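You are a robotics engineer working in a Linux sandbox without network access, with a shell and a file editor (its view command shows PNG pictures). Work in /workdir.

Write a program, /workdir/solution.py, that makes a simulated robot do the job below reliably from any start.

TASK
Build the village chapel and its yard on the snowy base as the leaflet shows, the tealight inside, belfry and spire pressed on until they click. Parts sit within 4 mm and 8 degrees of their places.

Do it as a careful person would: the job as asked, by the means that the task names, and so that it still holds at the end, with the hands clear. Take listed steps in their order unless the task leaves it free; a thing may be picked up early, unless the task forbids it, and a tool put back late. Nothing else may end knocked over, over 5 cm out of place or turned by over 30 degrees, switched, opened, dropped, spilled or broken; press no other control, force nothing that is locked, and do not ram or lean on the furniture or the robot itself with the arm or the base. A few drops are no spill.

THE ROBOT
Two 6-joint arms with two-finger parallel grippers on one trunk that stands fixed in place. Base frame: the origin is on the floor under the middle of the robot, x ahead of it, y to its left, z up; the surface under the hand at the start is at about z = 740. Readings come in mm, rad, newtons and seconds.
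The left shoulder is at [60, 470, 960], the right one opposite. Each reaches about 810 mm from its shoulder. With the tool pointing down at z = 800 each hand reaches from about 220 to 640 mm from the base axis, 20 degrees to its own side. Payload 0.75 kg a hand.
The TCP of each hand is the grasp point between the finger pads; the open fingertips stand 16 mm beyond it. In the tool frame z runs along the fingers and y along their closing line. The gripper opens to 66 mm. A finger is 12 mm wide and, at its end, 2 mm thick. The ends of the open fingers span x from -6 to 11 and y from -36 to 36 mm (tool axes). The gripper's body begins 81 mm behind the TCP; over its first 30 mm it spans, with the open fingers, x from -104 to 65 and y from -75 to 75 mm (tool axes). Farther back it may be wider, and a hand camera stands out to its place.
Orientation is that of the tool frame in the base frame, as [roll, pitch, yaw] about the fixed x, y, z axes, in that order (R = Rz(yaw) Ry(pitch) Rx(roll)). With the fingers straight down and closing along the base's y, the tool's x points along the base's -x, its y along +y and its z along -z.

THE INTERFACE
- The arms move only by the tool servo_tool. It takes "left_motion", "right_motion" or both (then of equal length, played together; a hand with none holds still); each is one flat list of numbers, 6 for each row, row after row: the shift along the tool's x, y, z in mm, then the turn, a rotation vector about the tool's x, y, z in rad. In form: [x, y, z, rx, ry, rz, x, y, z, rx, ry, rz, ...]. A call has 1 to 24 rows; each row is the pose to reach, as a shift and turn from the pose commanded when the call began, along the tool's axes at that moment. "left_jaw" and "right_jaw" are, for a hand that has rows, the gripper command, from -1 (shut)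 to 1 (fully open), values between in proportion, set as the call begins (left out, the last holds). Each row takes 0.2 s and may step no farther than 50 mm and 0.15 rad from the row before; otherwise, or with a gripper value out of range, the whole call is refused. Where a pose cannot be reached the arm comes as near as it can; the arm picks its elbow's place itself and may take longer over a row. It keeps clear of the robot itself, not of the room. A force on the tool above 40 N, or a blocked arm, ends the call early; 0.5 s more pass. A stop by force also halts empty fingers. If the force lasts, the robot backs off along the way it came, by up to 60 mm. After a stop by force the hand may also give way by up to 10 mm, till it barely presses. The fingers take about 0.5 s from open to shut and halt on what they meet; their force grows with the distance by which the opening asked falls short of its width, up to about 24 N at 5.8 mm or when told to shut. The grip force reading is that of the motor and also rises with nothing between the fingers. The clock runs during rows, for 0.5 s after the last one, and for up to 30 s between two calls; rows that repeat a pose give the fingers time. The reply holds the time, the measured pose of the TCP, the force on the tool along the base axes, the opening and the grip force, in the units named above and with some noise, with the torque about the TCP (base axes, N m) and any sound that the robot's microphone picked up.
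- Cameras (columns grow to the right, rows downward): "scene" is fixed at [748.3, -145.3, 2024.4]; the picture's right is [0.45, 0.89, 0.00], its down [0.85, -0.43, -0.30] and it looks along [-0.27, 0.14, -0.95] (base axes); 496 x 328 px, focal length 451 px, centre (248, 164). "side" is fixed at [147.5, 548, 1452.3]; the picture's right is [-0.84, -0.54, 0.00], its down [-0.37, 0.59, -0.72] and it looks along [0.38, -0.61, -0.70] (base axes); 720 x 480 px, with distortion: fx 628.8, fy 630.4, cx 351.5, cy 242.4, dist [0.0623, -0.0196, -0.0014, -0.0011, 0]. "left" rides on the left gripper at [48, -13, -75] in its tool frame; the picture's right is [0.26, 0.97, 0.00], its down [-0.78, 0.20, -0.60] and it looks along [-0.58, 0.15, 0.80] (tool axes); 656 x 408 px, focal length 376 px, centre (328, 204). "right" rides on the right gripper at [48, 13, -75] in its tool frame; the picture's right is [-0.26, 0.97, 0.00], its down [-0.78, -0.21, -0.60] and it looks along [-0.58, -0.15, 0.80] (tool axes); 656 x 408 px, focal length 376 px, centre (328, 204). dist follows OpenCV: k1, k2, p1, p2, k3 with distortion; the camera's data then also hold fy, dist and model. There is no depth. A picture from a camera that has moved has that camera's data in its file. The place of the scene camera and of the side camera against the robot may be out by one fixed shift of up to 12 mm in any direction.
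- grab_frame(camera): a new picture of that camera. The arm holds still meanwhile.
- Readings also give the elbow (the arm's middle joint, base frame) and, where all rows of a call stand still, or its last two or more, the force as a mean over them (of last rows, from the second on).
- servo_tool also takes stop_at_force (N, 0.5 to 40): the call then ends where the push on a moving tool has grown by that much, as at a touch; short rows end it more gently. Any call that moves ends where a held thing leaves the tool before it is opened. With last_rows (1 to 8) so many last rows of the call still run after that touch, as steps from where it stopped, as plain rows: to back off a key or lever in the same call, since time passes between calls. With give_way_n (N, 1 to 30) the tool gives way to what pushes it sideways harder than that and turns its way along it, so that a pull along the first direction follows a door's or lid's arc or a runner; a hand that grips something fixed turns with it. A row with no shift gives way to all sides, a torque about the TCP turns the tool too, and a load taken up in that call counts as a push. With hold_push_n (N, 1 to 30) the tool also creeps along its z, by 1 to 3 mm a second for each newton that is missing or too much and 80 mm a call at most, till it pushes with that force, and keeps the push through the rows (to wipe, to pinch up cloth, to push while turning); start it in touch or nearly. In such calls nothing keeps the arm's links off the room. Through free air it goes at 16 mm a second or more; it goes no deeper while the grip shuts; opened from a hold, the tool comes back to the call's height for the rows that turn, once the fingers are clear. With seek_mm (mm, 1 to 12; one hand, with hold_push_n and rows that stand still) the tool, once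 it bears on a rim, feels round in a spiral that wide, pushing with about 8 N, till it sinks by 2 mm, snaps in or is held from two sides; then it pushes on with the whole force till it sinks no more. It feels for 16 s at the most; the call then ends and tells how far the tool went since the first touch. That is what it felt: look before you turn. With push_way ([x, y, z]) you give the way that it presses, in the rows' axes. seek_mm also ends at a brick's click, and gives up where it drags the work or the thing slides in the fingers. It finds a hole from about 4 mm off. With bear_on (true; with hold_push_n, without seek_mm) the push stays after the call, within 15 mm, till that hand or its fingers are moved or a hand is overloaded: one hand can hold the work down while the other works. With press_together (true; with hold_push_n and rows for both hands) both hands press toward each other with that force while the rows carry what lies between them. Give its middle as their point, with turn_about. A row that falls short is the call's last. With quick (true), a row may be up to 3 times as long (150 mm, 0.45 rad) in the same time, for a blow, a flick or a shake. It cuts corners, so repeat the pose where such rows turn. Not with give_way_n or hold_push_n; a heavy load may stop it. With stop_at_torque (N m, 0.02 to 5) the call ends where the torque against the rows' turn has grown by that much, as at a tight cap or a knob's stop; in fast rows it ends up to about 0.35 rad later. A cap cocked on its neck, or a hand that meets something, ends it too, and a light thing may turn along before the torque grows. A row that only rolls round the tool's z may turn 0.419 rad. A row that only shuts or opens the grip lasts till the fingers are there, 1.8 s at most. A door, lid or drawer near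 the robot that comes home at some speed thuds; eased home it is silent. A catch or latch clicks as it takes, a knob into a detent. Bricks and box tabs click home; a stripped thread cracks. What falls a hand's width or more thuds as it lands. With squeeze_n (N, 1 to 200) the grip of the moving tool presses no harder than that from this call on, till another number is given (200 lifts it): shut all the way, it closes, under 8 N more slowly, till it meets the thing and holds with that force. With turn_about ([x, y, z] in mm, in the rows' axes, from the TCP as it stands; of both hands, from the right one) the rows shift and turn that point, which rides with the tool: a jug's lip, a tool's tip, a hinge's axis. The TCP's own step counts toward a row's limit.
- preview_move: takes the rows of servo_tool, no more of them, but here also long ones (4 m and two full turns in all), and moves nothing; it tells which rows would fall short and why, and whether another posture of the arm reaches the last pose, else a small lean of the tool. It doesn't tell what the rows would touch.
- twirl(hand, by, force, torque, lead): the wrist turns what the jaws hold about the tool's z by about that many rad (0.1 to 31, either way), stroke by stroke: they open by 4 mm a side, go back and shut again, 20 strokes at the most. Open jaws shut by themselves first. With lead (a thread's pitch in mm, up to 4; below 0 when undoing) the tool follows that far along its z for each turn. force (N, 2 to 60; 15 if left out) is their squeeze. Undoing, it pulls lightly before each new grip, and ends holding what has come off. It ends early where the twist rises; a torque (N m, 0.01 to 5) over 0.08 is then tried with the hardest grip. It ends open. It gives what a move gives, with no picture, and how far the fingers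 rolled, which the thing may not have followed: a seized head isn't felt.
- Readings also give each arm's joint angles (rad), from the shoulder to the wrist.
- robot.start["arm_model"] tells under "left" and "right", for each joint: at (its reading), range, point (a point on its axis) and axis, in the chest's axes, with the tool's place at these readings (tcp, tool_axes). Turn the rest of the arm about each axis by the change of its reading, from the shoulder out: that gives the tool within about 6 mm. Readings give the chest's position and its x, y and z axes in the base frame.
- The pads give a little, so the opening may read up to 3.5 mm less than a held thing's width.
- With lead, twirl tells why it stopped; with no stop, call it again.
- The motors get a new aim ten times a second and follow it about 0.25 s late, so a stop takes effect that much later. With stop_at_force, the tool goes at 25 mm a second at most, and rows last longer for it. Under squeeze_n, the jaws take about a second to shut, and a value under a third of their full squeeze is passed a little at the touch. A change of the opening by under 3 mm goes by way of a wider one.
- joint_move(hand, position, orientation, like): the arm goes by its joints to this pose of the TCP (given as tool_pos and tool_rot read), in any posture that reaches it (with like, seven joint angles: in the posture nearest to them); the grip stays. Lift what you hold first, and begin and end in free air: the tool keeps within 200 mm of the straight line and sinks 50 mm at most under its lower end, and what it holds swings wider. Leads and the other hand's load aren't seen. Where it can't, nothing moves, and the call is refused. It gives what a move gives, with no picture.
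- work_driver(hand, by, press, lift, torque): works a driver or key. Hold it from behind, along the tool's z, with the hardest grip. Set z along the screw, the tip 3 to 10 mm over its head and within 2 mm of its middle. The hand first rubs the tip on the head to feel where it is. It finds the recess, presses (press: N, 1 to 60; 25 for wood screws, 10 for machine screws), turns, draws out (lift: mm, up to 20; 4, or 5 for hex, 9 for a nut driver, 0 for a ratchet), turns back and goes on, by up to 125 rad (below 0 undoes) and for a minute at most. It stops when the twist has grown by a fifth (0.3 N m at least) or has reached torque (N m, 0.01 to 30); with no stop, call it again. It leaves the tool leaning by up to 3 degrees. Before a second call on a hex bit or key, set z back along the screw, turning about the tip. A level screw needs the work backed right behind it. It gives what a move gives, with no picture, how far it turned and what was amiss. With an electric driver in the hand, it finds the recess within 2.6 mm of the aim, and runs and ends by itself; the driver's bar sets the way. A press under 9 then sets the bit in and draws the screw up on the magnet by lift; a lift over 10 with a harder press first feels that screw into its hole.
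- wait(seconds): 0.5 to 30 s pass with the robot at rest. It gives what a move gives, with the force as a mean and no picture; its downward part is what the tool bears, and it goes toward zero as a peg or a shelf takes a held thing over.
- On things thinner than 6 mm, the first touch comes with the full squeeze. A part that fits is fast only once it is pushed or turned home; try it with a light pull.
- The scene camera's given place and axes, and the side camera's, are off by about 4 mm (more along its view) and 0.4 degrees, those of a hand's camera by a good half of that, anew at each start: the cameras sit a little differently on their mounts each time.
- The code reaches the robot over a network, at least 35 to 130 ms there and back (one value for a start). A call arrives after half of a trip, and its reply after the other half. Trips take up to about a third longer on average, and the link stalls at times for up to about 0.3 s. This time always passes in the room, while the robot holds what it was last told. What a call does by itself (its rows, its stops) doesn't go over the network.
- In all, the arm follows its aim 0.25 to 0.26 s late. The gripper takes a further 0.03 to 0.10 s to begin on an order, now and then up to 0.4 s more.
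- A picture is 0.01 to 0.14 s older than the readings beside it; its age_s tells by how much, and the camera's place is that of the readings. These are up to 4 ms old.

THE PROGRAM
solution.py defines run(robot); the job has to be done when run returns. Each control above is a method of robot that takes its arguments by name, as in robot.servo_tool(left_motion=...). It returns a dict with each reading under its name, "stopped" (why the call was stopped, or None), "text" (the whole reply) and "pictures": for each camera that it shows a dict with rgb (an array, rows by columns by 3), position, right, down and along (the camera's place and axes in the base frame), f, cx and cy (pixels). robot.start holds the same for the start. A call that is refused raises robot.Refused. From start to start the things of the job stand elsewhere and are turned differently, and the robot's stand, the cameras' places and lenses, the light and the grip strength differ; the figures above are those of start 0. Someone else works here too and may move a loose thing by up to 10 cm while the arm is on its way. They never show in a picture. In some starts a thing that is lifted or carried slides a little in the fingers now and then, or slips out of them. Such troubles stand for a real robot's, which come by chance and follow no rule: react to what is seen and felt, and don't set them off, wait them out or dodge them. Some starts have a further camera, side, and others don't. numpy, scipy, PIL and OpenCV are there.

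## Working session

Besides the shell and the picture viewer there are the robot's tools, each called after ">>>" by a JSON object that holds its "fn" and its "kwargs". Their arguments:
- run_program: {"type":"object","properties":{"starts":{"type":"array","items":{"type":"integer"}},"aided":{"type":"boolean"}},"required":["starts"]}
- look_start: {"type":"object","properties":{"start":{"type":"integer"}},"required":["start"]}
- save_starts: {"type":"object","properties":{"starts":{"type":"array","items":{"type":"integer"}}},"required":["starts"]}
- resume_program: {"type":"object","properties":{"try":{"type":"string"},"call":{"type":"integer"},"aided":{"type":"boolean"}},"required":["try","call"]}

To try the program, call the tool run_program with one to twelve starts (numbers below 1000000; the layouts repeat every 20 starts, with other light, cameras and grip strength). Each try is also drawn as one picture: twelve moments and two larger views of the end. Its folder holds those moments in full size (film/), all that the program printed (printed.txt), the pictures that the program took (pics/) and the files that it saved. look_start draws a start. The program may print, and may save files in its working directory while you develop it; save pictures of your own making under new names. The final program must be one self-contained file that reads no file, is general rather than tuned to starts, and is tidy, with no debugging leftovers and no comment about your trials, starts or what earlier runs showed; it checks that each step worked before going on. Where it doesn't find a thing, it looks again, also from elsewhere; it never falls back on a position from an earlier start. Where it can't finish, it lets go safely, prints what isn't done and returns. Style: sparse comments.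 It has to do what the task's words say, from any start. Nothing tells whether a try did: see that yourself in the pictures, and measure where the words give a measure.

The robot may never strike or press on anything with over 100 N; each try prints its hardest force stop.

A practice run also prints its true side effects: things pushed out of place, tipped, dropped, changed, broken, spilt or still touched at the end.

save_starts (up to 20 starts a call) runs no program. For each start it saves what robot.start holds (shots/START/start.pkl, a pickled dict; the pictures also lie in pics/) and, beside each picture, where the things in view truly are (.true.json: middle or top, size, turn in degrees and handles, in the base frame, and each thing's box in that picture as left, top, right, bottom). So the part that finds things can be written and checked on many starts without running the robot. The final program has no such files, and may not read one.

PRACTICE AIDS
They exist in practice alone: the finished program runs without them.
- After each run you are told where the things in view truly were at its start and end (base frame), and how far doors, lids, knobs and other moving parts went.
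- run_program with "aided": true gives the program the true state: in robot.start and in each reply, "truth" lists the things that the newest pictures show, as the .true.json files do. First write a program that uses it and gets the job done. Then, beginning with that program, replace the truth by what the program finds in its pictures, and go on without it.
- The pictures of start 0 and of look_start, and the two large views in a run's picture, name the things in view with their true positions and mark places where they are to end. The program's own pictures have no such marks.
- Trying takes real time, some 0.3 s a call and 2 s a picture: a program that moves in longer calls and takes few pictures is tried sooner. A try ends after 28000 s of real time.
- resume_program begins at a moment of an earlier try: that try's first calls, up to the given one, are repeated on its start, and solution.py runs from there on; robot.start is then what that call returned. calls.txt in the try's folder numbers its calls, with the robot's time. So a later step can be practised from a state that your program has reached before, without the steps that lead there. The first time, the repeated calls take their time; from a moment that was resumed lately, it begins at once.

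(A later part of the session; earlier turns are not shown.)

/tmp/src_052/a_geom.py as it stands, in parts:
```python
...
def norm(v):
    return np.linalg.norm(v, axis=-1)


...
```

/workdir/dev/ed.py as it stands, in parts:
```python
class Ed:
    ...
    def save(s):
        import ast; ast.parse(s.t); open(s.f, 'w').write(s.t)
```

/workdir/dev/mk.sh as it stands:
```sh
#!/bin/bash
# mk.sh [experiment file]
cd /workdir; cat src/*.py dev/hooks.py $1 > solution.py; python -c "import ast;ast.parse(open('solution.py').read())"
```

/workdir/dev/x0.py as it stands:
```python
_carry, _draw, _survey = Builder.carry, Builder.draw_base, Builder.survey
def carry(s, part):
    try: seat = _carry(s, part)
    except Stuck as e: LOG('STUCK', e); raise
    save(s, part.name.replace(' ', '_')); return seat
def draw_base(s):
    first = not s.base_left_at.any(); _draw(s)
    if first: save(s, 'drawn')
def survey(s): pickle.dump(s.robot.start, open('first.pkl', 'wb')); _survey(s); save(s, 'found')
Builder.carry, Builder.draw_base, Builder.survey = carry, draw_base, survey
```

>>> {"fn": "run_program", "kwargs": {"starts": [97,98,99,101,102,103,104,105,106,107,108,120]}}

```text
start 97: the program ran to its end; ended at 1192 s after 792 calls; force stops 0; side effects: none; picture: runs/053_start97/film.png
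truly, at the start (base frame, mm): snowy base middle [520.0, -24.0, 750.0], turned -85.0 degrees; battery tealight middle [359.0, -238.0, 761.0], turned -110.0 degrees; door gable middle [539.0, 203.0, 804.0], turned -90.0 degrees; window gable middle [578.0, 202.0, 804.0], turned -90.0 degrees; chapel wall middle [461.0, 203.0, 778.0], turned -90.0 degrees; chapel wall middle [500.0, 203.0, 778.0], turned -90.0 degrees; snowy roof middle [570.0, -245.0, 784.0], turned -94.0 degrees; picket fence middle [305.0, 204.0, 766.0], turned -90.0 degrees; picket fence middle [344.0, 204.0, 766.0], turned -90.0 degrees; picket fence middle [383.0, 204.0, 766.0], turned -90.0 degrees; picket fence middle [422.0, 204.0, 766.0], turned -90.0 degrees; snowman middle [300.0, 90.0, 776.0], turned -80.0 degrees; brush tree middle [311.0, 31.0, 781.0], turned -80.0 degrees; brush tree middle [321.0, -28.0, 781.0], turned -80.0 degrees; street lantern middle [332.0, -87.0, 790.0], turned -80.0 degrees; tall brush tree middle [343.0, -146.0, 796.0], turned -80.0 degrees
truly, at the end (base frame, mm): snowy base middle [509.0, -10.0, 750.0], turned -86.0 degrees; battery tealight middle [533.0, 12.0, 770.0], turned 111.0 degrees; door gable middle [496.0, 9.0, 807.0], turned -86.0 degrees; window gable middle [570.0, 15.0, 807.0], turned -86.0 degrees; chapel wall middle [535.0, -25.0, 792.0], turned 4.0 degrees; chapel wall middle [530.0, 49.0, 792.0], turned 4.0 degrees; snowy roof middle [534.0, 12.0, 850.0], turned -86.0 degrees; picket fence middle [475.0, -125.0, 769.0], turned -176.0 degrees; picket fence middle [430.0, -55.0, 769.0], turned -86.0 degrees; picket fence middle [422.0, 57.0, 769.0], turned -85.0 degrees; picket fence middle [459.0, 100.0, 769.0], turned 4.0 degrees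; snowman middle [473.0, -63.0, 779.0], turned -85.0 degrees; brush tree middle [566.0, 101.0, 784.0], turned -71.0 degrees; brush tree middle [532.0, -104.0, 784.0], turned 19.0 degrees; street lantern middle [458.0, 59.0, 793.0], turned -100.0 degrees; tall brush tree middle [583.0, -84.0, 799.0], turned -131.0 degrees
The chapel and its yard are built.

start 98: the program ran to its end; ended at 1135 s after 714 calls; force stops 0; side effects: none; picture: runs/053_start98/film.png
truly, at the start (base frame, mm): snowy base middle [534.0, -34.0, 750.0], turned -94.0 degrees; battery tealight middle [341.0, -288.0, 761.0], turned -84.0 degrees; door gable middle [588.0, 203.0, 804.0], turned -92.0 degrees; window gable middle [627.0, 202.0, 804.0], turned -92.0 degrees; chapel wall middle [510.0, 205.0, 778.0], turned -92.0 degrees; chapel wall middle [549.0, 204.0, 778.0], turned -92.0 degrees; snowy roof middle [573.0, -248.0, 784.0], turned -90.0 degrees; picket fence middle [354.0, 209.0, 766.0], turned -92.0 degrees; picket fence middle [393.0, 208.0, 766.0], turned -92.0 degrees; picket fence middle [432.0, 207.0, 766.0], turned -92.0 degrees; picket fence middle [471.0, 206.0, 766.0], turned -92.0 degrees; snowman middle [363.0, 98.0, 776.0], turned -94.0 degrees; brush tree middle [359.0, 38.0, 781.0], turned -94.0 degrees; brush tree middle [354.0, -22.0, 781.0], turned -94.0 degrees; street lantern middle [349.0, -82.0, 790.0], turned -94.0 degrees; tall brush tree middle [345.0, -142.0, 796.0], turned -94.0 degrees
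truly, at the end (base frame, mm): snowy base middle [491.0, -26.0, 750.0], turned -95.0 degrees; battery tealight middle [519.0, -8.0, 770.0], turned 46.0 degrees; door gable middle [482.0, -5.0, 807.0], turned -95.0 degrees; window gable middle [555.0, -11.0, 807.0], turned -94.0 degrees; chapel wall middle [515.0, -46.0, 792.0], turned -5.0 degrees; chapel wall middle [521.0, 28.0, 792.0], turned -5.0 degrees; snowy roof middle [519.0, -8.0, 849.0], turned -95.0 degrees; picket fence middle [440.0, -136.0, 769.0], turned -5.0 degrees; picket fence middle [406.0, -59.0, 769.0], turned 85.0 degrees; picket fence middle [416.0, 52.0, 769.0], turned -95.0 degrees; picket fence middle [459.0, 89.0, 769.0], turned -5.0 degrees; snowman middle [448.0, -73.0, 779.0], turned -95.0 degrees; brush tree middle [565.0, 74.0, 784.0], turned 175.0 degrees; brush tree middle [499.0, -123.0, 784.0], turned 131.0 degrees; street lantern middle [452.0, 49.0, 793.0], turned -20.0 degrees; tall brush tree middle [553.0, -112.0, 799.0], turned -20.0 degrees
The chapel and its yard are built.

start 99: the program ran to its end; ended at 1169 s after 739 calls; force stops 0; side effects: none; picture: runs/053_start99/film.png
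truly, at the start (base frame, mm): snowy base middle [524.0, -17.0, 750.0], turned -90.0 degrees; battery tealight middle [368.0, -201.0, 761.0], turned -100.0 degrees; door gable middle [545.0, 201.0, 804.0], turned -93.0 degrees; window gable middle [584.0, 199.0, 804.0], turned -93.0 degrees; chapel wall middle [467.0, 205.0, 778.0], turned -93.0 degrees; chapel wall middle [506.0, 203.0, 778.0], turned -93.0 degrees; snowy roof middle [565.0, -238.0, 784.0], turned -93.0 degrees; picket fence middle [311.0, 214.0, 766.0], turned -93.0 degrees; picket fence middle [350.0, 212.0, 766.0], turned -93.0 degrees; picket fence middle [389.0, 210.0, 766.0], turned -93.0 degrees; picket fence middle [428.0, 207.0, 766.0], turned -93.0 degrees; snowman middle [293.0, 92.0, 776.0], turned -87.0 degrees; brush tree middle [296.0, 32.0, 781.0], turned -87.0 degrees; brush tree middle [299.0, -28.0, 781.0], turned -87.0 degrees; street lantern middle [302.0, -88.0, 790.0], turned -87.0 degrees; tall brush tree middle [305.0, -148.0, 796.0], turned -87.0 degrees
truly, at the end (base frame, mm): snowy base middle [517.0, -4.0, 750.0], turned -90.0 degrees; battery tealight middle [542.0, 16.0, 770.0], turned -130.0 degrees; door gable middle [505.0, 16.0, 807.0], turned -90.0 degrees; window gable middle [579.0, 16.0, 807.0], turned -90.0 degrees; chapel wall middle [543.0, -21.0, 792.0], turned -180.0 degrees; chapel wall middle [542.0, 53.0, 792.0], turned 0.0 degrees; snowy roof middle [543.0, 16.0, 849.0], turned -90.0 degrees; picket fence middle [476.0, -117.0, 769.0], turned -180.0 degrees; picket fence middle [435.0, -44.0, 769.0], turned 90.0 degrees; picket fence middle [435.0, 68.0, 769.0], turned 90.0 degrees; picket fence middle [475.0, 109.0, 769.0], turned -180.0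 degrees; snowman middle [478.0, -54.0, 779.0], turned -91.0 degrees; brush tree middle [582.0, 102.0, 784.0], turned 120.0 degrees; brush tree middle [534.0, -100.0, 784.0], turned -104.0 degrees; street lantern middle [471.0, 68.0, 793.0], turned -15.0 degrees; tall brush tree middle [586.0, -84.0, 799.0], turned -164.0 degrees
The chapel and its yard are built.

start 101: the program ran to its end; ended at 1054 s after 687 calls; force stops 0; side effects: none; picture: runs/053_start101/film.png
truly, at the start (base frame, mm): snowy base middle [502.0, -30.0, 750.0], turned -84.0 degrees; battery tealight middle [329.0, -262.0, 761.0], turned -78.0 degrees; door gable middle [531.0, 197.0, 804.0], turned -86.0 degrees; window gable middle [570.0, 200.0, 804.0], turned -86.0 degrees; chapel wall middle [453.0, 193.0, 778.0], turned -86.0 degrees; chapel wall middle [492.0, 195.0, 778.0], turned -86.0 degrees; snowy roof middle [592.0, -250.0, 784.0], turned -90.0 degrees; picket fence middle [297.0, 183.0, 766.0], turned -86.0 degrees; picket fence middle [336.0, 185.0, 766.0], turned -86.0 degrees; picket fence middle [375.0, 188.0, 766.0], turned -86.0 degrees; picket fence middle [414.0, 190.0, 766.0], turned -86.0 degrees; snowman middle [330.0, 68.0, 776.0], turned -90.0 degrees; brush tree middle [331.0, 8.0, 781.0], turned -90.0 degrees; brush tree middle [331.0, -52.0, 781.0], turned -90.0 degrees; street lantern middle [331.0, -112.0, 790.0], turned -90.0 degrees; tall brush tree middle [331.0, -172.0, 796.0], turned -90.0 degrees
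truly, at the end (base frame, mm): snowy base middle [485.0, -10.0, 750.0], turned -84.0 degrees; battery tealight middle [509.0, 13.0, 770.0], turned 138.0 degrees; door gable middle [471.0, 9.0, 807.0], turned -84.0 degrees; window gable middle [546.0, 17.0, 807.0], turned -84.0 degrees; chapel wall middle [512.0, -24.0, 792.0], turned 6.0 degrees; chapel wall middle [505.0, 49.0, 792.0], turned 6.0 degrees; snowy roof middle [509.0, 13.0, 850.0], turned -84.0 degrees; picket fence middle [455.0, -126.0, 769.0], turned -174.0 degrees; picket fence middle [408.0, -58.0, 769.0], turned -84.0 degrees; picket fence middle [397.0, 53.0, 769.0], turned -84.0 degrees; picket fence middle [432.0, 98.0, 769.0], turned 6.0 degrees; snowman middle [451.0, -64.0, 779.0], turned -84.0 degrees; brush tree middle [540.0, 102.0, 784.0], turned 66.0 degrees; brush tree middle [511.0, -104.0, 784.0], turned -111.0 degrees; street lantern middle [433.0, 57.0, 793.0], turned -24.0 degrees; tall brush tree middle [561.0, -82.0, 799.0], turned 51.0 degrees
The chapel and its yard are built.

start 102: the program ran to its end; ended at 1074 s after 667 calls; force stops 0; side effects: none; picture: runs/053_start102/film.png
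truly, at the start (base frame, mm): snowy base middle [489.0, -20.0, 750.0], turned -101.0 degrees; battery tealight middle [331.0, -274.0, 761.0], turned -85.0 degrees; door gable middle [548.0, 204.0, 804.0], turned -90.0 degrees; window gable middle [587.0, 204.0, 804.0], turned -90.0 degrees; chapel wall middle [470.0, 204.0, 778.0], turned -90.0 degrees; chapel wall middle [509.0, 204.0, 778.0], turned -90.0 degrees; snowy roof middle [573.0, -248.0, 784.0], turned -90.0 degrees; picket fence middle [314.0, 203.0, 766.0], turned -90.0 degrees; picket fence middle [353.0, 203.0, 766.0], turned -90.0 degrees; picket fence middle [392.0, 203.0, 766.0], turned -90.0 degrees; picket fence middle [431.0, 204.0, 766.0], turned -90.0 degrees; snowman middle [326.0, 87.0, 776.0], turned -96.0 degrees; brush tree middle [320.0, 27.0, 781.0], turned -96.0 degrees; brush tree middle [314.0, -33.0, 781.0], turned -96.0 degrees; street lantern middle [308.0, -93.0, 790.0], turned -96.0 degrees; tall brush tree middle [301.0, -152.0, 796.0], turned -96.0 degrees
truly, at the end (base frame, mm): snowy base middle [469.0, -4.0, 750.0], turned -102.0 degrees; battery tealight middle [498.0, 11.0, 770.0], turned -157.0 degrees; door gable middle [462.0, 19.0, 807.0], turned -102.0 degrees; window gable middle [534.0, 3.0, 807.0], turned -102.0 degrees; chapel wall middle [490.0, -26.0, 792.0], turned 168.0 degrees; chapel wall middle [506.0, 47.0, 792.0], turned -12.0 degrees; snowy roof middle [499.0, 11.0, 849.0], turned -102.0 degrees; picket fence middle [404.0, -105.0, 769.0], turned 168.0 degrees; picket fence middle [380.0, -26.0, 769.0], turned 78.0 degrees; picket fence middle [405.0, 84.0, 769.0], turned -102.0 degrees; picket fence middle [452.0, 116.0, 769.0], turned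 -12.0 degrees; snowman middle [419.0, -44.0, 779.0], turned -102.0 degrees; brush tree middle [555.0, 86.0, 784.0], turned -102.0 degrees; brush tree middle [464.0, -101.0, 784.0], turned 108.0 degrees; street lantern middle [439.0, 76.0, 793.0], turned -27.0 degrees; tall brush tree middle [519.0, -96.0, 799.0], turned 108.0 degrees
The chapel and its yard are built.

start 103: the program ran to its end; ended at 1072 s after 694 calls; force stops 0; side effects: none; picture: runs/053_start103/film.png
truly, at the start (base frame, mm): snowy base middle [541.0, -18.0, 750.0], turned -93.0 degrees; battery tealight middle [307.0, -264.0, 761.0], turned -118.0 degrees; door gable middle [550.0, 201.0, 804.0], turned -92.0 degrees; window gable middle [589.0, 200.0, 804.0], turned -92.0 degrees; chapel wall middle [472.0, 204.0, 778.0], turned -92.0 degrees; chapel wall middle [511.0, 203.0, 778.0], turned -92.0 degrees; snowy roof middle [599.0, -245.0, 784.0], turned -86.0 degrees; picket fence middle [316.0, 209.0, 766.0], turned -92.0 degrees; picket fence middle [355.0, 207.0, 766.0], turned -92.0 degrees; picket fence middle [394.0, 206.0, 766.0], turned -92.0 degrees; picket fence middle [433.0, 205.0, 766.0], turned -92.0 degrees; snowman middle [382.0, 91.0, 776.0], turned -109.0 degrees; brush tree middle [363.0, 34.0, 781.0], turned -109.0 degrees; brush tree middle [343.0, -22.0, 781.0], turned -109.0 degrees; street lantern middle [323.0, -79.0, 790.0], turned -109.0 degrees; tall brush tree middle [303.0, -136.0, 796.0], turned -109.0 degrees
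truly, at the end (base frame, mm): snowy base middle [511.0, 8.0, 750.0], turned -93.0 degrees; battery tealight middle [538.0, 27.0, 770.0], turned 74.0 degrees; door gable middle [500.0, 28.0, 807.0], turned -93.0 degrees; window gable middle [574.0, 24.0, 807.0], turned -93.0 degrees; chapel wall middle [536.0, -11.0, 792.0], turned -3.0 degrees; chapel wall middle [540.0, 63.0, 792.0], turned -3.0 degrees; snowy roof middle [538.0, 26.0, 849.0], turned -93.0 degrees; picket fence middle [463.0, -103.0, 769.0], turned 177.0 degrees; picket fence middle [427.0, -28.0, 769.0], turned 87.0 degrees; picket fence middle [433.0, 84.0, 769.0], turned -93.0 degrees; picket fence middle [476.0, 123.0, 769.0], turned 177.0 degrees; snowman middle [468.0, -40.0, 779.0], turned -93.0 degrees; brush tree middle [582.0, 110.0, 784.0], turned -93.0 degrees; brush tree middle [522.0, -89.0, 784.0], turned 12.0 degrees; street lantern middle [470.0, 82.0, 793.0], turned -18.0 degrees; tall brush tree middle [575.0, -76.0, 799.0], turned -79.0 degrees
The chapel and its yard are built.

start 104: the program ran to its end; ended at 1205 s after 752 calls; force stops 0; side effects: none; picture: runs/053_start104/film.png
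truly, at the start (base frame, mm): snowy base middle [490.0, -18.0, 750.0], turned -84.0 degrees; battery tealight middle [368.0, -278.0, 761.0], turned -90.0 degrees; door gable middle [583.0, 211.0, 804.0], turned -86.0 degrees; window gable middle [621.0, 213.0, 804.0], turned -86.0 degrees; chapel wall middle [505.0, 206.0, 778.0], turned -86.0 degrees; chapel wall middle [544.0, 208.0, 778.0], turned -86.0 degrees; snowy roof middle [573.0, -248.0, 784.0], turned -90.0 degrees; picket fence middle [349.0, 196.0, 766.0], turned -86.0 degrees; picket fence middle [388.0, 198.0, 766.0], turned -86.0 degrees; picket fence middle [427.0, 201.0, 766.0], turned -86.0 degrees; picket fence middle [466.0, 203.0, 766.0], turned -86.0 degrees; snowman middle [316.0, 71.0, 776.0], turned -84.0 degrees; brush tree middle [322.0, 11.0, 781.0], turned -84.0 degrees; brush tree middle [328.0, -49.0, 781.0], turned -84.0 degrees; street lantern middle [334.0, -108.0, 790.0], turned -84.0 degrees; tall brush tree middle [340.0, -168.0, 796.0], turned -84.0 degrees
truly, at the end (base frame, mm): snowy base middle [492.0, -21.0, 750.0], turned -83.0 degrees; battery tealight middle [515.0, 2.0, 770.0], turned 127.0 degrees; door gable middle [478.0, -2.0, 807.0], turned -83.0 degrees; window gable middle [552.0, 7.0, 807.0], turned -83.0 degrees; chapel wall middle [519.0, -35.0, 792.0], turned 7.0 degrees; chapel wall middle [511.0, 39.0, 792.0], turned 7.0 degrees; snowy roof middle [517.0, 3.0, 850.0], turned -83.0 degrees; picket fence middle [463.0, -138.0, 769.0], turned -173.0 degrees; picket fence middle [416.0, -69.0, 769.0], turned -83.0 degrees; picket fence middle [403.0, 41.0, 769.0], turned -83.0 degrees; picket fence middle [438.0, 87.0, 769.0], turned 7.0 degrees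; snowman middle [458.0, -75.0, 779.0], turned -84.0 degrees; brush tree middle [544.0, 92.0, 784.0], turned 112.0 degrees; brush tree middle [519.0, -114.0, 784.0], turned 52.0 degrees; street lantern middle [439.0, 45.0, 793.0], turned -8.0 degrees; tall brush tree middle [569.0, -92.0, 799.0], turned -144.0 degrees
The chapel and its yard are built.

start 105: the program ran to its end; ended at 962 s after 649 calls; force stops 0; side effects: none; picture: runs/053_start105/film.png
truly, at the start (base frame, mm): snowy base middle [486.0, -22.0, 750.0], turned -100.0 degrees; battery tealight middle [305.0, -272.0, 761.0], turned -97.0 degrees; door gable middle [574.0, 214.0, 804.0], turned -89.0 degrees; window gable middle [613.0, 215.0, 804.0], turned -89.0 degrees; chapel wall middle [496.0, 212.0, 778.0], turned -89.0 degrees; chapel wall middle [535.0, 213.0, 778.0], turned -89.0 degrees; snowy roof middle [573.0, -248.0, 784.0], turned -90.0 degrees; picket fence middle [340.0, 209.0, 766.0], turned -89.0 degrees; picket fence middle [379.0, 209.0, 766.0], turned -89.0 degrees; picket fence middle [418.0, 210.0, 766.0], turned -89.0 degrees; picket fence middle [457.0, 211.0, 766.0], turned -89.0 degrees; snowman middle [318.0, 55.0, 776.0], turned -92.0 degrees; brush tree middle [316.0, -5.0, 781.0], turned -92.0 degrees; brush tree middle [314.0, -64.0, 781.0], turned -92.0 degrees; street lantern middle [313.0, -124.0, 790.0], turned -92.0 degrees; tall brush tree middle [311.0, -184.0, 796.0], turned -92.0 degrees
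truly, at the end (base frame, mm): snowy base middle [471.0, -23.0, 750.0], turned -100.0 degrees; battery tealight middle [500.0, -7.0, 770.0], turned -167.0 degrees; door gable middle [463.0, -1.0, 807.0], turned -100.0 degrees; window gable middle [536.0, -14.0, 807.0], turned -100.0 degrees; chapel wall middle [493.0, -45.0, 792.0], turned 170.0 degrees; chapel wall middle [506.0, 28.0, 792.0], turned -10.0 degrees; snowy roof middle [500.0, -8.0, 850.0], turned -100.0 degrees; picket fence middle [410.0, -127.0, 769.0], turned 170.0 degrees; picket fence middle [384.0, -49.0, 769.0], turned -100.0 degrees; picket fence middle [403.0, 62.0, 769.0], turned -100.0 degrees; picket fence middle [449.0, 96.0, 769.0], turned -10.0 degrees; snowman middle [423.0, -65.0, 779.0], turned -100.0 degrees; brush tree middle [554.0, 70.0, 784.0], turned -70.0 degrees; brush tree middle [470.0, -120.0, 784.0], turned 110.0 degrees; street lantern middle [438.0, 55.0, 793.0], turned -31.0 degrees; tall brush tree middle [524.0, -114.0, 799.0], turned 140.0 degrees
The chapel and its yard are built.

start 106: the program ran to its end; ended at 1120 s after 692 calls; force stops 0; side effects: none; picture: runs/053_start106/film.png
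truly, at the start (base frame, mm): snowy base middle [542.0, -28.0, 750.0], turned -85.0 degrees; battery tealight middle [370.0, -262.0, 761.0], turned -122.0 degrees; door gable middle [551.0, 196.0, 804.0], turned -95.0 degrees; window gable middle [589.0, 192.0, 804.0], turned -95.0 degrees; chapel wall middle [473.0, 203.0, 778.0], turned -95.0 degrees; chapel wall middle [512.0, 199.0, 778.0], turned -95.0 degrees; snowy roof middle [583.0, -245.0, 784.0], turned -88.0 degrees; picket fence middle [317.0, 217.0, 766.0], turned -95.0 degrees; picket fence middle [356.0, 214.0, 766.0], turned -95.0 degrees; picket fence middle [395.0, 210.0, 766.0], turned -95.0 degrees; picket fence middle [434.0, 206.0, 766.0], turned -95.0 degrees; snowman middle [330.0, 76.0, 776.0], turned -97.0 degrees; brush tree middle [323.0, 17.0, 781.0], turned -97.0 degrees; brush tree middle [315.0, -43.0, 781.0], turned -97.0 degrees; street lantern middle [308.0, -103.0, 790.0], turned -97.0 degrees; tall brush tree middle [300.0, -162.0, 796.0], turned -97.0 degrees
truly, at the end (base frame, mm): snowy base middle [517.0, -6.0, 750.0], turned -85.0 degrees; battery tealight middle [541.0, 16.0, 770.0], turned 33.0 degrees; door gable middle [504.0, 12.0, 807.0], turned -85.0 degrees; window gable middle [577.0, 18.0, 807.0], turned -85.0 degrees; chapel wall middle [544.0, -22.0, 792.0], turned 5.0 degrees; chapel wall middle [538.0, 52.0, 792.0], turned 5.0 degrees; snowy roof middle [541.0, 15.0, 849.0], turned -85.0 degrees; picket fence middle [485.0, -122.0, 769.0], turned -175.0 degrees; picket fence middle [439.0, -53.0, 769.0], turned -85.0 degrees; picket fence middle [428.0, 58.0, 769.0], turned 95.0 degrees; picket fence middle [466.0, 103.0, 769.0], turned -175.0 degrees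; snowman middle [482.0, -59.0, 779.0], turned -85.0 degrees; brush tree middle [573.0, 105.0, 784.0], turned -55.0 degrees; brush tree middle [541.0, -101.0, 784.0], turned -10.0 degrees; street lantern middle [465.0, 61.0, 793.0], turned -9.0 degrees; tall brush tree middle [592.0, -80.0, 799.0], turned -176.0 degrees
The chapel and its yard are built.

start 107: the program ran to its end; ended at 1172 s after 719 calls; force stops 0; side effects: none; picture: runs/053_start107/film.png
truly, at the start (base frame, mm): snowy base middle [532.0, -24.0, 750.0], turned -92.0 degrees; battery tealight middle [301.0, -204.0, 761.0], turned -63.0 degrees; door gable middle [544.0, 199.0, 804.0], turned -90.0 degrees; window gable middle [583.0, 199.0, 804.0], turned -90.0 degrees; chapel wall middle [466.0, 199.0, 778.0], turned -90.0 degrees; chapel wall middle [505.0, 199.0, 778.0], turned -90.0 degrees; snowy roof middle [581.0, -237.0, 784.0], turned -87.0 degrees; picket fence middle [310.0, 200.0, 766.0], turned -90.0 degrees; picket fence middle [349.0, 200.0, 766.0], turned -90.0 degrees; picket fence middle [388.0, 200.0, 766.0], turned -90.0 degrees; picket fence middle [427.0, 199.0, 766.0], turned -90.0 degrees; snowman middle [385.0, 27.0, 776.0], turned -91.0 degrees; brush tree middle [384.0, -33.0, 781.0], turned -91.0 degrees; brush tree middle [383.0, -93.0, 781.0], turned -91.0 degrees; street lantern middle [382.0, -153.0, 790.0], turned -91.0 degrees; tall brush tree middle [382.0, -213.0, 796.0], turned -91.0 degrees
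truly, at the end (base frame, mm): snowy base middle [515.0, -8.0, 750.0], turned -92.0 degrees; battery tealight middle [540.0, 12.0, 770.0], turned 86.0 degrees; door gable middle [504.0, 12.0, 807.0], turned -91.0 degrees; window gable middle [578.0, 10.0, 807.0], turned -91.0 degrees; chapel wall middle [540.0, -26.0, 792.0], turned -1.0 degrees; chapel wall middle [542.0, 48.0, 792.0], turned -1.0 degrees; snowy roof middle [542.0, 11.0, 850.0], turned -91.0 degrees; picket fence middle [470.0, -119.0, 769.0], turned 178.0 degrees; picket fence middle [432.0, -46.0, 769.0], turned 88.0 degrees; picket fence middle [435.0, 66.0, 769.0], turned 88.0 degrees; picket fence middle [476.0, 106.0, 769.0], turned 178.0 degrees; snowman middle [473.0, -57.0, 779.0], turned -92.0 degrees; brush tree middle [583.0, 96.0, 784.0], turned 178.0 degrees; brush tree middle [528.0, -104.0, 784.0], turned -107.0 degrees; street lantern middle [471.0, 65.0, 793.0], turned -32.0 degrees; tall brush tree middle [581.0, -89.0, 799.0], turned 178.0 degrees
The chapel and its yard are built.

start 108: the program ran to its end; ended at 985 s after 638 calls; force stops 0; side effects: none; picture: runs/053_start108/film.png
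truly, at the start (base frame, mm): snowy base middle [474.0, -25.0, 750.0], turned -86.0 degrees; battery tealight middle [384.0, -282.0, 761.0], turned -99.0 degrees; door gable middle [528.0, 209.0, 804.0], turned -85.0 degrees; window gable middle [567.0, 212.0, 804.0], turned -85.0 degrees; chapel wall middle [450.0, 203.0, 778.0], turned -85.0 degrees; chapel wall middle [489.0, 206.0, 778.0], turned -85.0 degrees; snowy roof middle [573.0, -248.0, 784.0], turned -90.0 degrees; picket fence middle [295.0, 190.0, 766.0], turned -85.0 degrees; picket fence middle [334.0, 193.0, 766.0], turned -85.0 degrees; picket fence middle [373.0, 196.0, 766.0], turned -85.0 degrees; picket fence middle [412.0, 199.0, 766.0], turned -85.0 degrees; snowman middle [304.0, 63.0, 776.0], turned -91.0 degrees; brush tree middle [303.0, 3.0, 781.0], turned -91.0 degrees; brush tree middle [302.0, -57.0, 781.0], turned -91.0 degrees; street lantern middle [301.0, -117.0, 790.0], turned -91.0 degrees; tall brush tree middle [300.0, -177.0, 796.0], turned -91.0 degrees
truly, at the end (base frame, mm): snowy base middle [475.0, -25.0, 750.0], turned -86.0 degrees; battery tealight middle [499.0, -3.0, 770.0], turned 126.0 degrees; door gable middle [462.0, -6.0, 807.0], turned -86.0 degrees; window gable middle [536.0, -1.0, 807.0], turned -86.0 degrees; chapel wall middle [501.0, -41.0, 792.0], turned 4.0 degrees; chapel wall middle [496.0, 33.0, 792.0], turned 4.0 degrees; snowy roof middle [499.0, -3.0, 850.0], turned -86.0 degrees; picket fence middle [440.0, -141.0, 769.0], turned -176.0 degrees; picket fence middle [396.0, -70.0, 769.0], turned -86.0 degrees; picket fence middle [388.0, 41.0, 769.0], turned -86.0 degrees; picket fence middle [425.0, 84.0, 769.0], turned 4.0 degrees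; snowman middle [438.0, -78.0, 779.0], turned -86.0 degrees; brush tree middle [533.0, 84.0, 784.0], turned -56.0 degrees; brush tree middle [497.0, -120.0, 784.0], turned 124.0 degrees; street lantern middle [424.0, 43.0, 793.0], turned -11.0 degrees; tall brush tree middle [548.0, -101.0, 799.0], turned -116.0 degrees
The chapel and its yard are built.

start 120: the program ran to its end; ended at 1130 s after 711 calls; force stops 0; side effects: none; picture: runs/053_start120/film.png
truly, at the start (base frame, mm): snowy base middle [546.0, -9.0, 750.0], turned -91.0 degrees; battery tealight middle [302.0, -249.0, 761.0], turned -97.0 degrees; door gable middle [563.0, 200.0, 804.0], turned -90.0 degrees; window gable middle [602.0, 200.0, 804.0], turned -90.0 degrees; chapel wall middle [485.0, 199.0, 778.0], turned -90.0 degrees; chapel wall middle [524.0, 199.0, 778.0], turned -90.0 degrees; snowy roof middle [549.0, -228.0, 784.0], turned -96.0 degrees; picket fence middle [329.0, 198.0, 766.0], turned -90.0 degrees; picket fence middle [368.0, 198.0, 766.0], turned -90.0 degrees; picket fence middle [407.0, 198.0, 766.0], turned -90.0 degrees; picket fence middle [446.0, 199.0, 766.0], turned -90.0 degrees; snowman middle [330.0, 57.0, 776.0], turned -77.0 degrees; brush tree middle [343.0, -1.0, 781.0], turned -77.0 degrees; brush tree middle [357.0, -60.0, 781.0], turned -77.0 degrees; street lantern middle [370.0, -118.0, 790.0], turned -77.0 degrees; tall brush tree middle [384.0, -177.0, 796.0], turned -77.0 degrees
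truly, at the end (base frame, mm): snowy base middle [507.0, 3.0, 750.0], turned -90.0 degrees; battery tealight middle [532.0, 23.0, 770.0], turned -142.0 degrees; door gable middle [495.0, 23.0, 807.0], turned -90.0 degrees; window gable middle [570.0, 23.0, 807.0], turned -90.0 degrees; chapel wall middle [532.0, -14.0, 792.0], turned 0.0 degrees; chapel wall middle [533.0, 60.0, 792.0], turned 0.0 degrees; snowy roof middle [533.0, 23.0, 849.0], turned -90.0 degrees; picket fence middle [465.0, -110.0, 769.0], turned 180.0 degrees; picket fence middle [425.0, -37.0, 769.0], turned 90.0 degrees; picket fence middle [426.0, 75.0, 769.0], turned -90.0 degrees; picket fence middle [466.0, 117.0, 769.0], turned 0.0 degrees; snowman middle [467.0, -47.0, 779.0], turned -90.0 degrees; brush tree middle [573.0, 108.0, 784.0], turned -165.0 degrees; brush tree middle [523.0, -93.0, 784.0], turned 59.0 degrees; street lantern middle [462.0, 75.0, 793.0], turned -15.0 degrees; tall brush tree middle [575.0, -78.0, 799.0], turned 59.0 degrees
The chapel and its yard are built.
```

```bash
cd /workdir && cat > dev/chk53.py <<'EOF'
import numpy as np
# base(x,y,yaw) tealight door window wall1 wall2 roof f1 f2 f3 f4 snowman tree1 tree2 lantern tall
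D = {
97: "509 -10 -86|533 12|496 9 -86|570 15 -86|535 -25 4|530 49 4|534 12 -86|475 -125 -176|430 -55 -86|422 57 -85|459 100 4|473 -63 -85|566 101|532 -104|458 59|583 -84",
98: "491 -26 -95|519 -8|482 -5 -95|555 -11 -94|515 -46 -5|521 28 -5|519 -8 -95|440 -136 -5|406 -59 85|416 52 -95|459 89 -5|448 -73 -95|565 74|499 -123|452 49|553 -112",
99: "517 -4 -90|542 16|505 16 -90|579 16 -90|543 -21 -180|542 53 0|543 16 -90|476 -117 -180|435 -44 90|435 68 90|475 109 -180|478 -54 -91|582 102|534 -100|471 68|586 -84",
101: "485 -10 -84|509 13|471 9 -84|546 17 -84|512 -24 6|505 49 6|509 13 -84|455 -126 -174|408 -58 -84|397 53 -84|432 98 6|451 -64 -84|540 102|511 -104|433 57|561 -82",
102: "469 -4 -102|498 11|462 19 -102|534 3 -102|490 -26 168|506 47 -12|499 11 -102|404 -105 168|380 -26 78|405 84 -102|452 116 -12|419 -44 -102|555 86|464 -101|439 76|519 -96",
103: "511 8 -93|538 27|500 28 -93|574 24 -93|536 -11 -3|540 63 -3|538 26 -93|463 -103 177|427 -28 87|433 84 -93|476 123 177|468 -40 -93|582 110|522 -89|470 82|575 -76",
104: "492 -21 -83|515 2|478 -2 -83|552 7 -83|519 -35 7|511 39 7|517 3 -83|463 -138 -173|416 -69 -83|403 41 -83|438 87 7|458 -75 -84|544 92|519 -114|439 45|569 -92",
105: "471 -23 -100|500 -7|463 -1 -100|536 -14 -100|493 -45 170|506 28 -10|500 -8 -100|410 -127 170|384 -49 -100|403 62 -100|449 96 -10|423 -65 -100|554 70|470 -120|438 55|524 -114",
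106: "517 -6 -85|541 16|504 12 -85|577 18 -85|544 -22 5|538 52 5|541 15 -85|485 -122 -175|439 -53 -85|428 58 95|466 103 -175|482 -59 -85|573 105|541 -101|465 61|592 -80",
107: "515 -8 -92|540 12|504 12 -91|578 10 -91|540 -26 -1|542 48 -1|542 11 -91|470 -119 178|432 -46 88|435 66 88|476 106 178|473 -57 -92|583 96|528 -104|471 65|581 -89",
108: "475 -25 -86|499 -3|462 -6 -86|536 -1 -86|501 -41 4|496 33 4|499 -3 -86|440 -141 -176|396 -70 -86|388 41 -86|425 84 4|438 -78 -86|533 84|497 -120|424 43|548 -101",
120: "507 3 -90|532 23|495 23 -90|570 23 -90|532 -14 0|533 60 0|533 23 -90|465 -110 180|425 -37 90|426 75 -90|466 117 0|467 -47 -90|573 108|523 -93|462 75|575 -78"}
P = dict(teal=(-20,25), door=(-20,-12,0), wind=(-20,62,0), w1=(17,25,90), w2=(-57,25,90), roof=(-20,25,0), f1=(113,-42,90), f2=(40,-82,0), f3=(-72,-82,0), f4=(-113,-42,90), snow=(50,-40,0), t1=(-106,65), t2=(96,16), lant=(-72,-46), tall=(80,68))
for s, t in D.items():
    r = [list(map(float, x.split())) for x in t.split('|')]; b = r[0]; a = np.radians(b[2]); R = np.array([[np.cos(a), -np.sin(a)], [np.sin(a), np.cos(a)]])
    e = {k: np.linalg.norm(R.T @ (np.array(x[:2]) - b[:2]) - p[:2]) for (k, p), x in zip(P.items(), r[1:])}
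    g = {k: abs((x[2] - b[2] - p[2] + 90) % 180 - 90) for (k, p), x in zip(P.items(), r[1:]) if len(p) > 2}
    k = max(e, key=e.get); print(s, 'worst', k, round(e[k], 1), 'mm', max(g.values()), 'deg')
EOF
python dev/chk53.py; ls runs/053_start97 runs/053_start97/film; ls runs/053_start97/pics | tail -4
```

```text
97 worst roof 1.5 mm 1.0 deg
98 worst snow 1.4 mm 1.0 deg
99 worst w1 1.0 mm 1.0 deg
101 worst wind 1.6 mm 0.0 deg
102 worst roof 1.5 mm 0.0 deg
103 worst w2 1.2 mm 0.0 deg
104 worst roof 2.8 mm 1.0 deg
105 worst teal 1.1 mm 0.0 deg
106 worst w2 1.4 mm 0.0 deg
107 worst tall 1.6 mm 1.0 deg
108 worst t1 1.4 mm 0.0 deg
120 worst f4 1.4 mm 0.0 deg
runs/053_start97:
calls.txt
film
film.png
pics
printed.txt
solution.py

runs/053_start97/film:
00_0s.png
01_35s.png
02_79s.png
03_136s.png
04_192s.png
05_270s.png
06_383s.png
07_530s.png
08_695s.png
09_862s.png
10_1019s.png
11_1192s.png
846_left.json
846_left.png
848_left.json
848_left.png
```

```bash
cd /workdir && ls runs/053_start97/pics | wc -l; ls runs/053_start97/pics | sort -n | tail -8; python - <<'EOF'
import glob, os, re, json
from PIL import Image, ImageDraw
ims=[]
for d in sorted(glob.glob('runs/053_*'), key=lambda d:int(d.split('start')[1])):
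    fs=sorted(glob.glob(d+'/pics/*.png'), key=lambda f:int(os.path.basename(f).split('_')[0]))
    im=Image.open(fs[-1]).convert('RGB').resize((492,306)); ImageDraw.Draw(im).text((4,4), d[9:]+' '+os.path.basename(fs[-1]), fill=(255,255,0)); ims.append(im)
M=Image.new('RGB',(492*3,306*4))
for i,im in enumerate(ims): M.paste(im,(492*(i%3),306*(i//3)))
M.save('view/end53.png')
EOF
```

```text
576
841_right.json
841_right.png
844_left.json
844_left.png
846_left.json
846_left.png
848_left.json
848_left.png
```

View /workdir/view/end53.png

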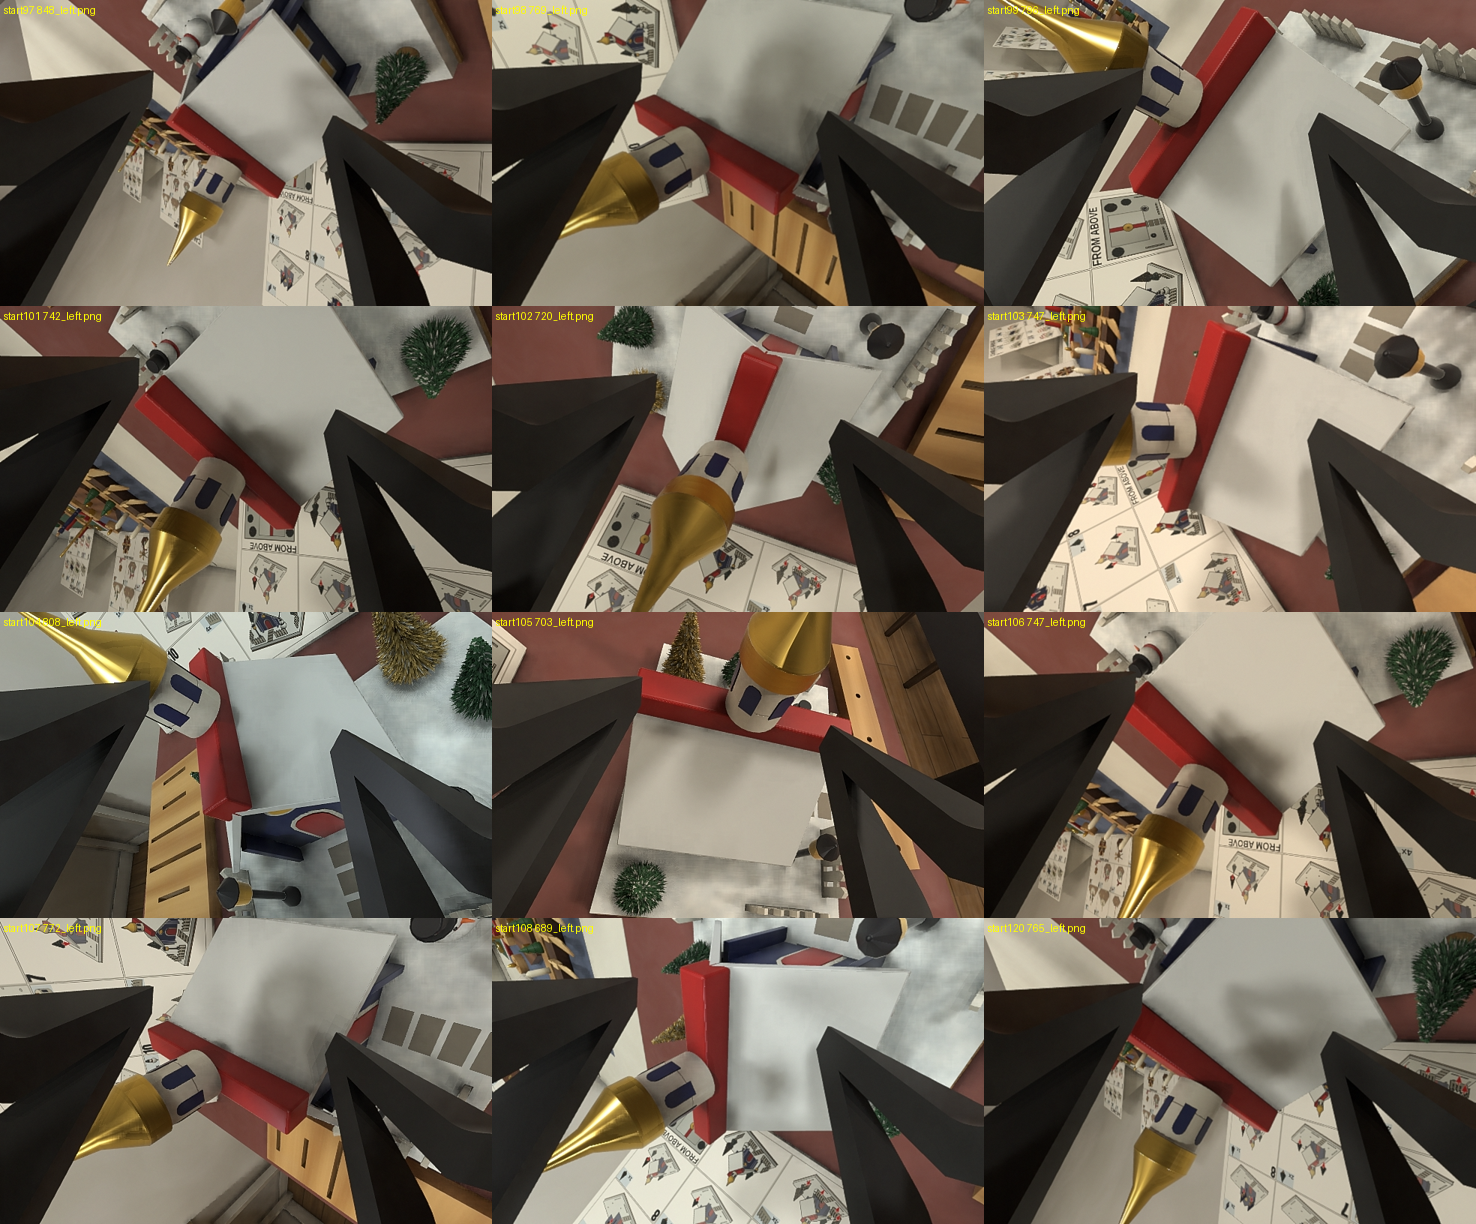

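```bash
cd /workdir && sh dev/mk.sh dev/x0.py
```

```text
(no output)
```

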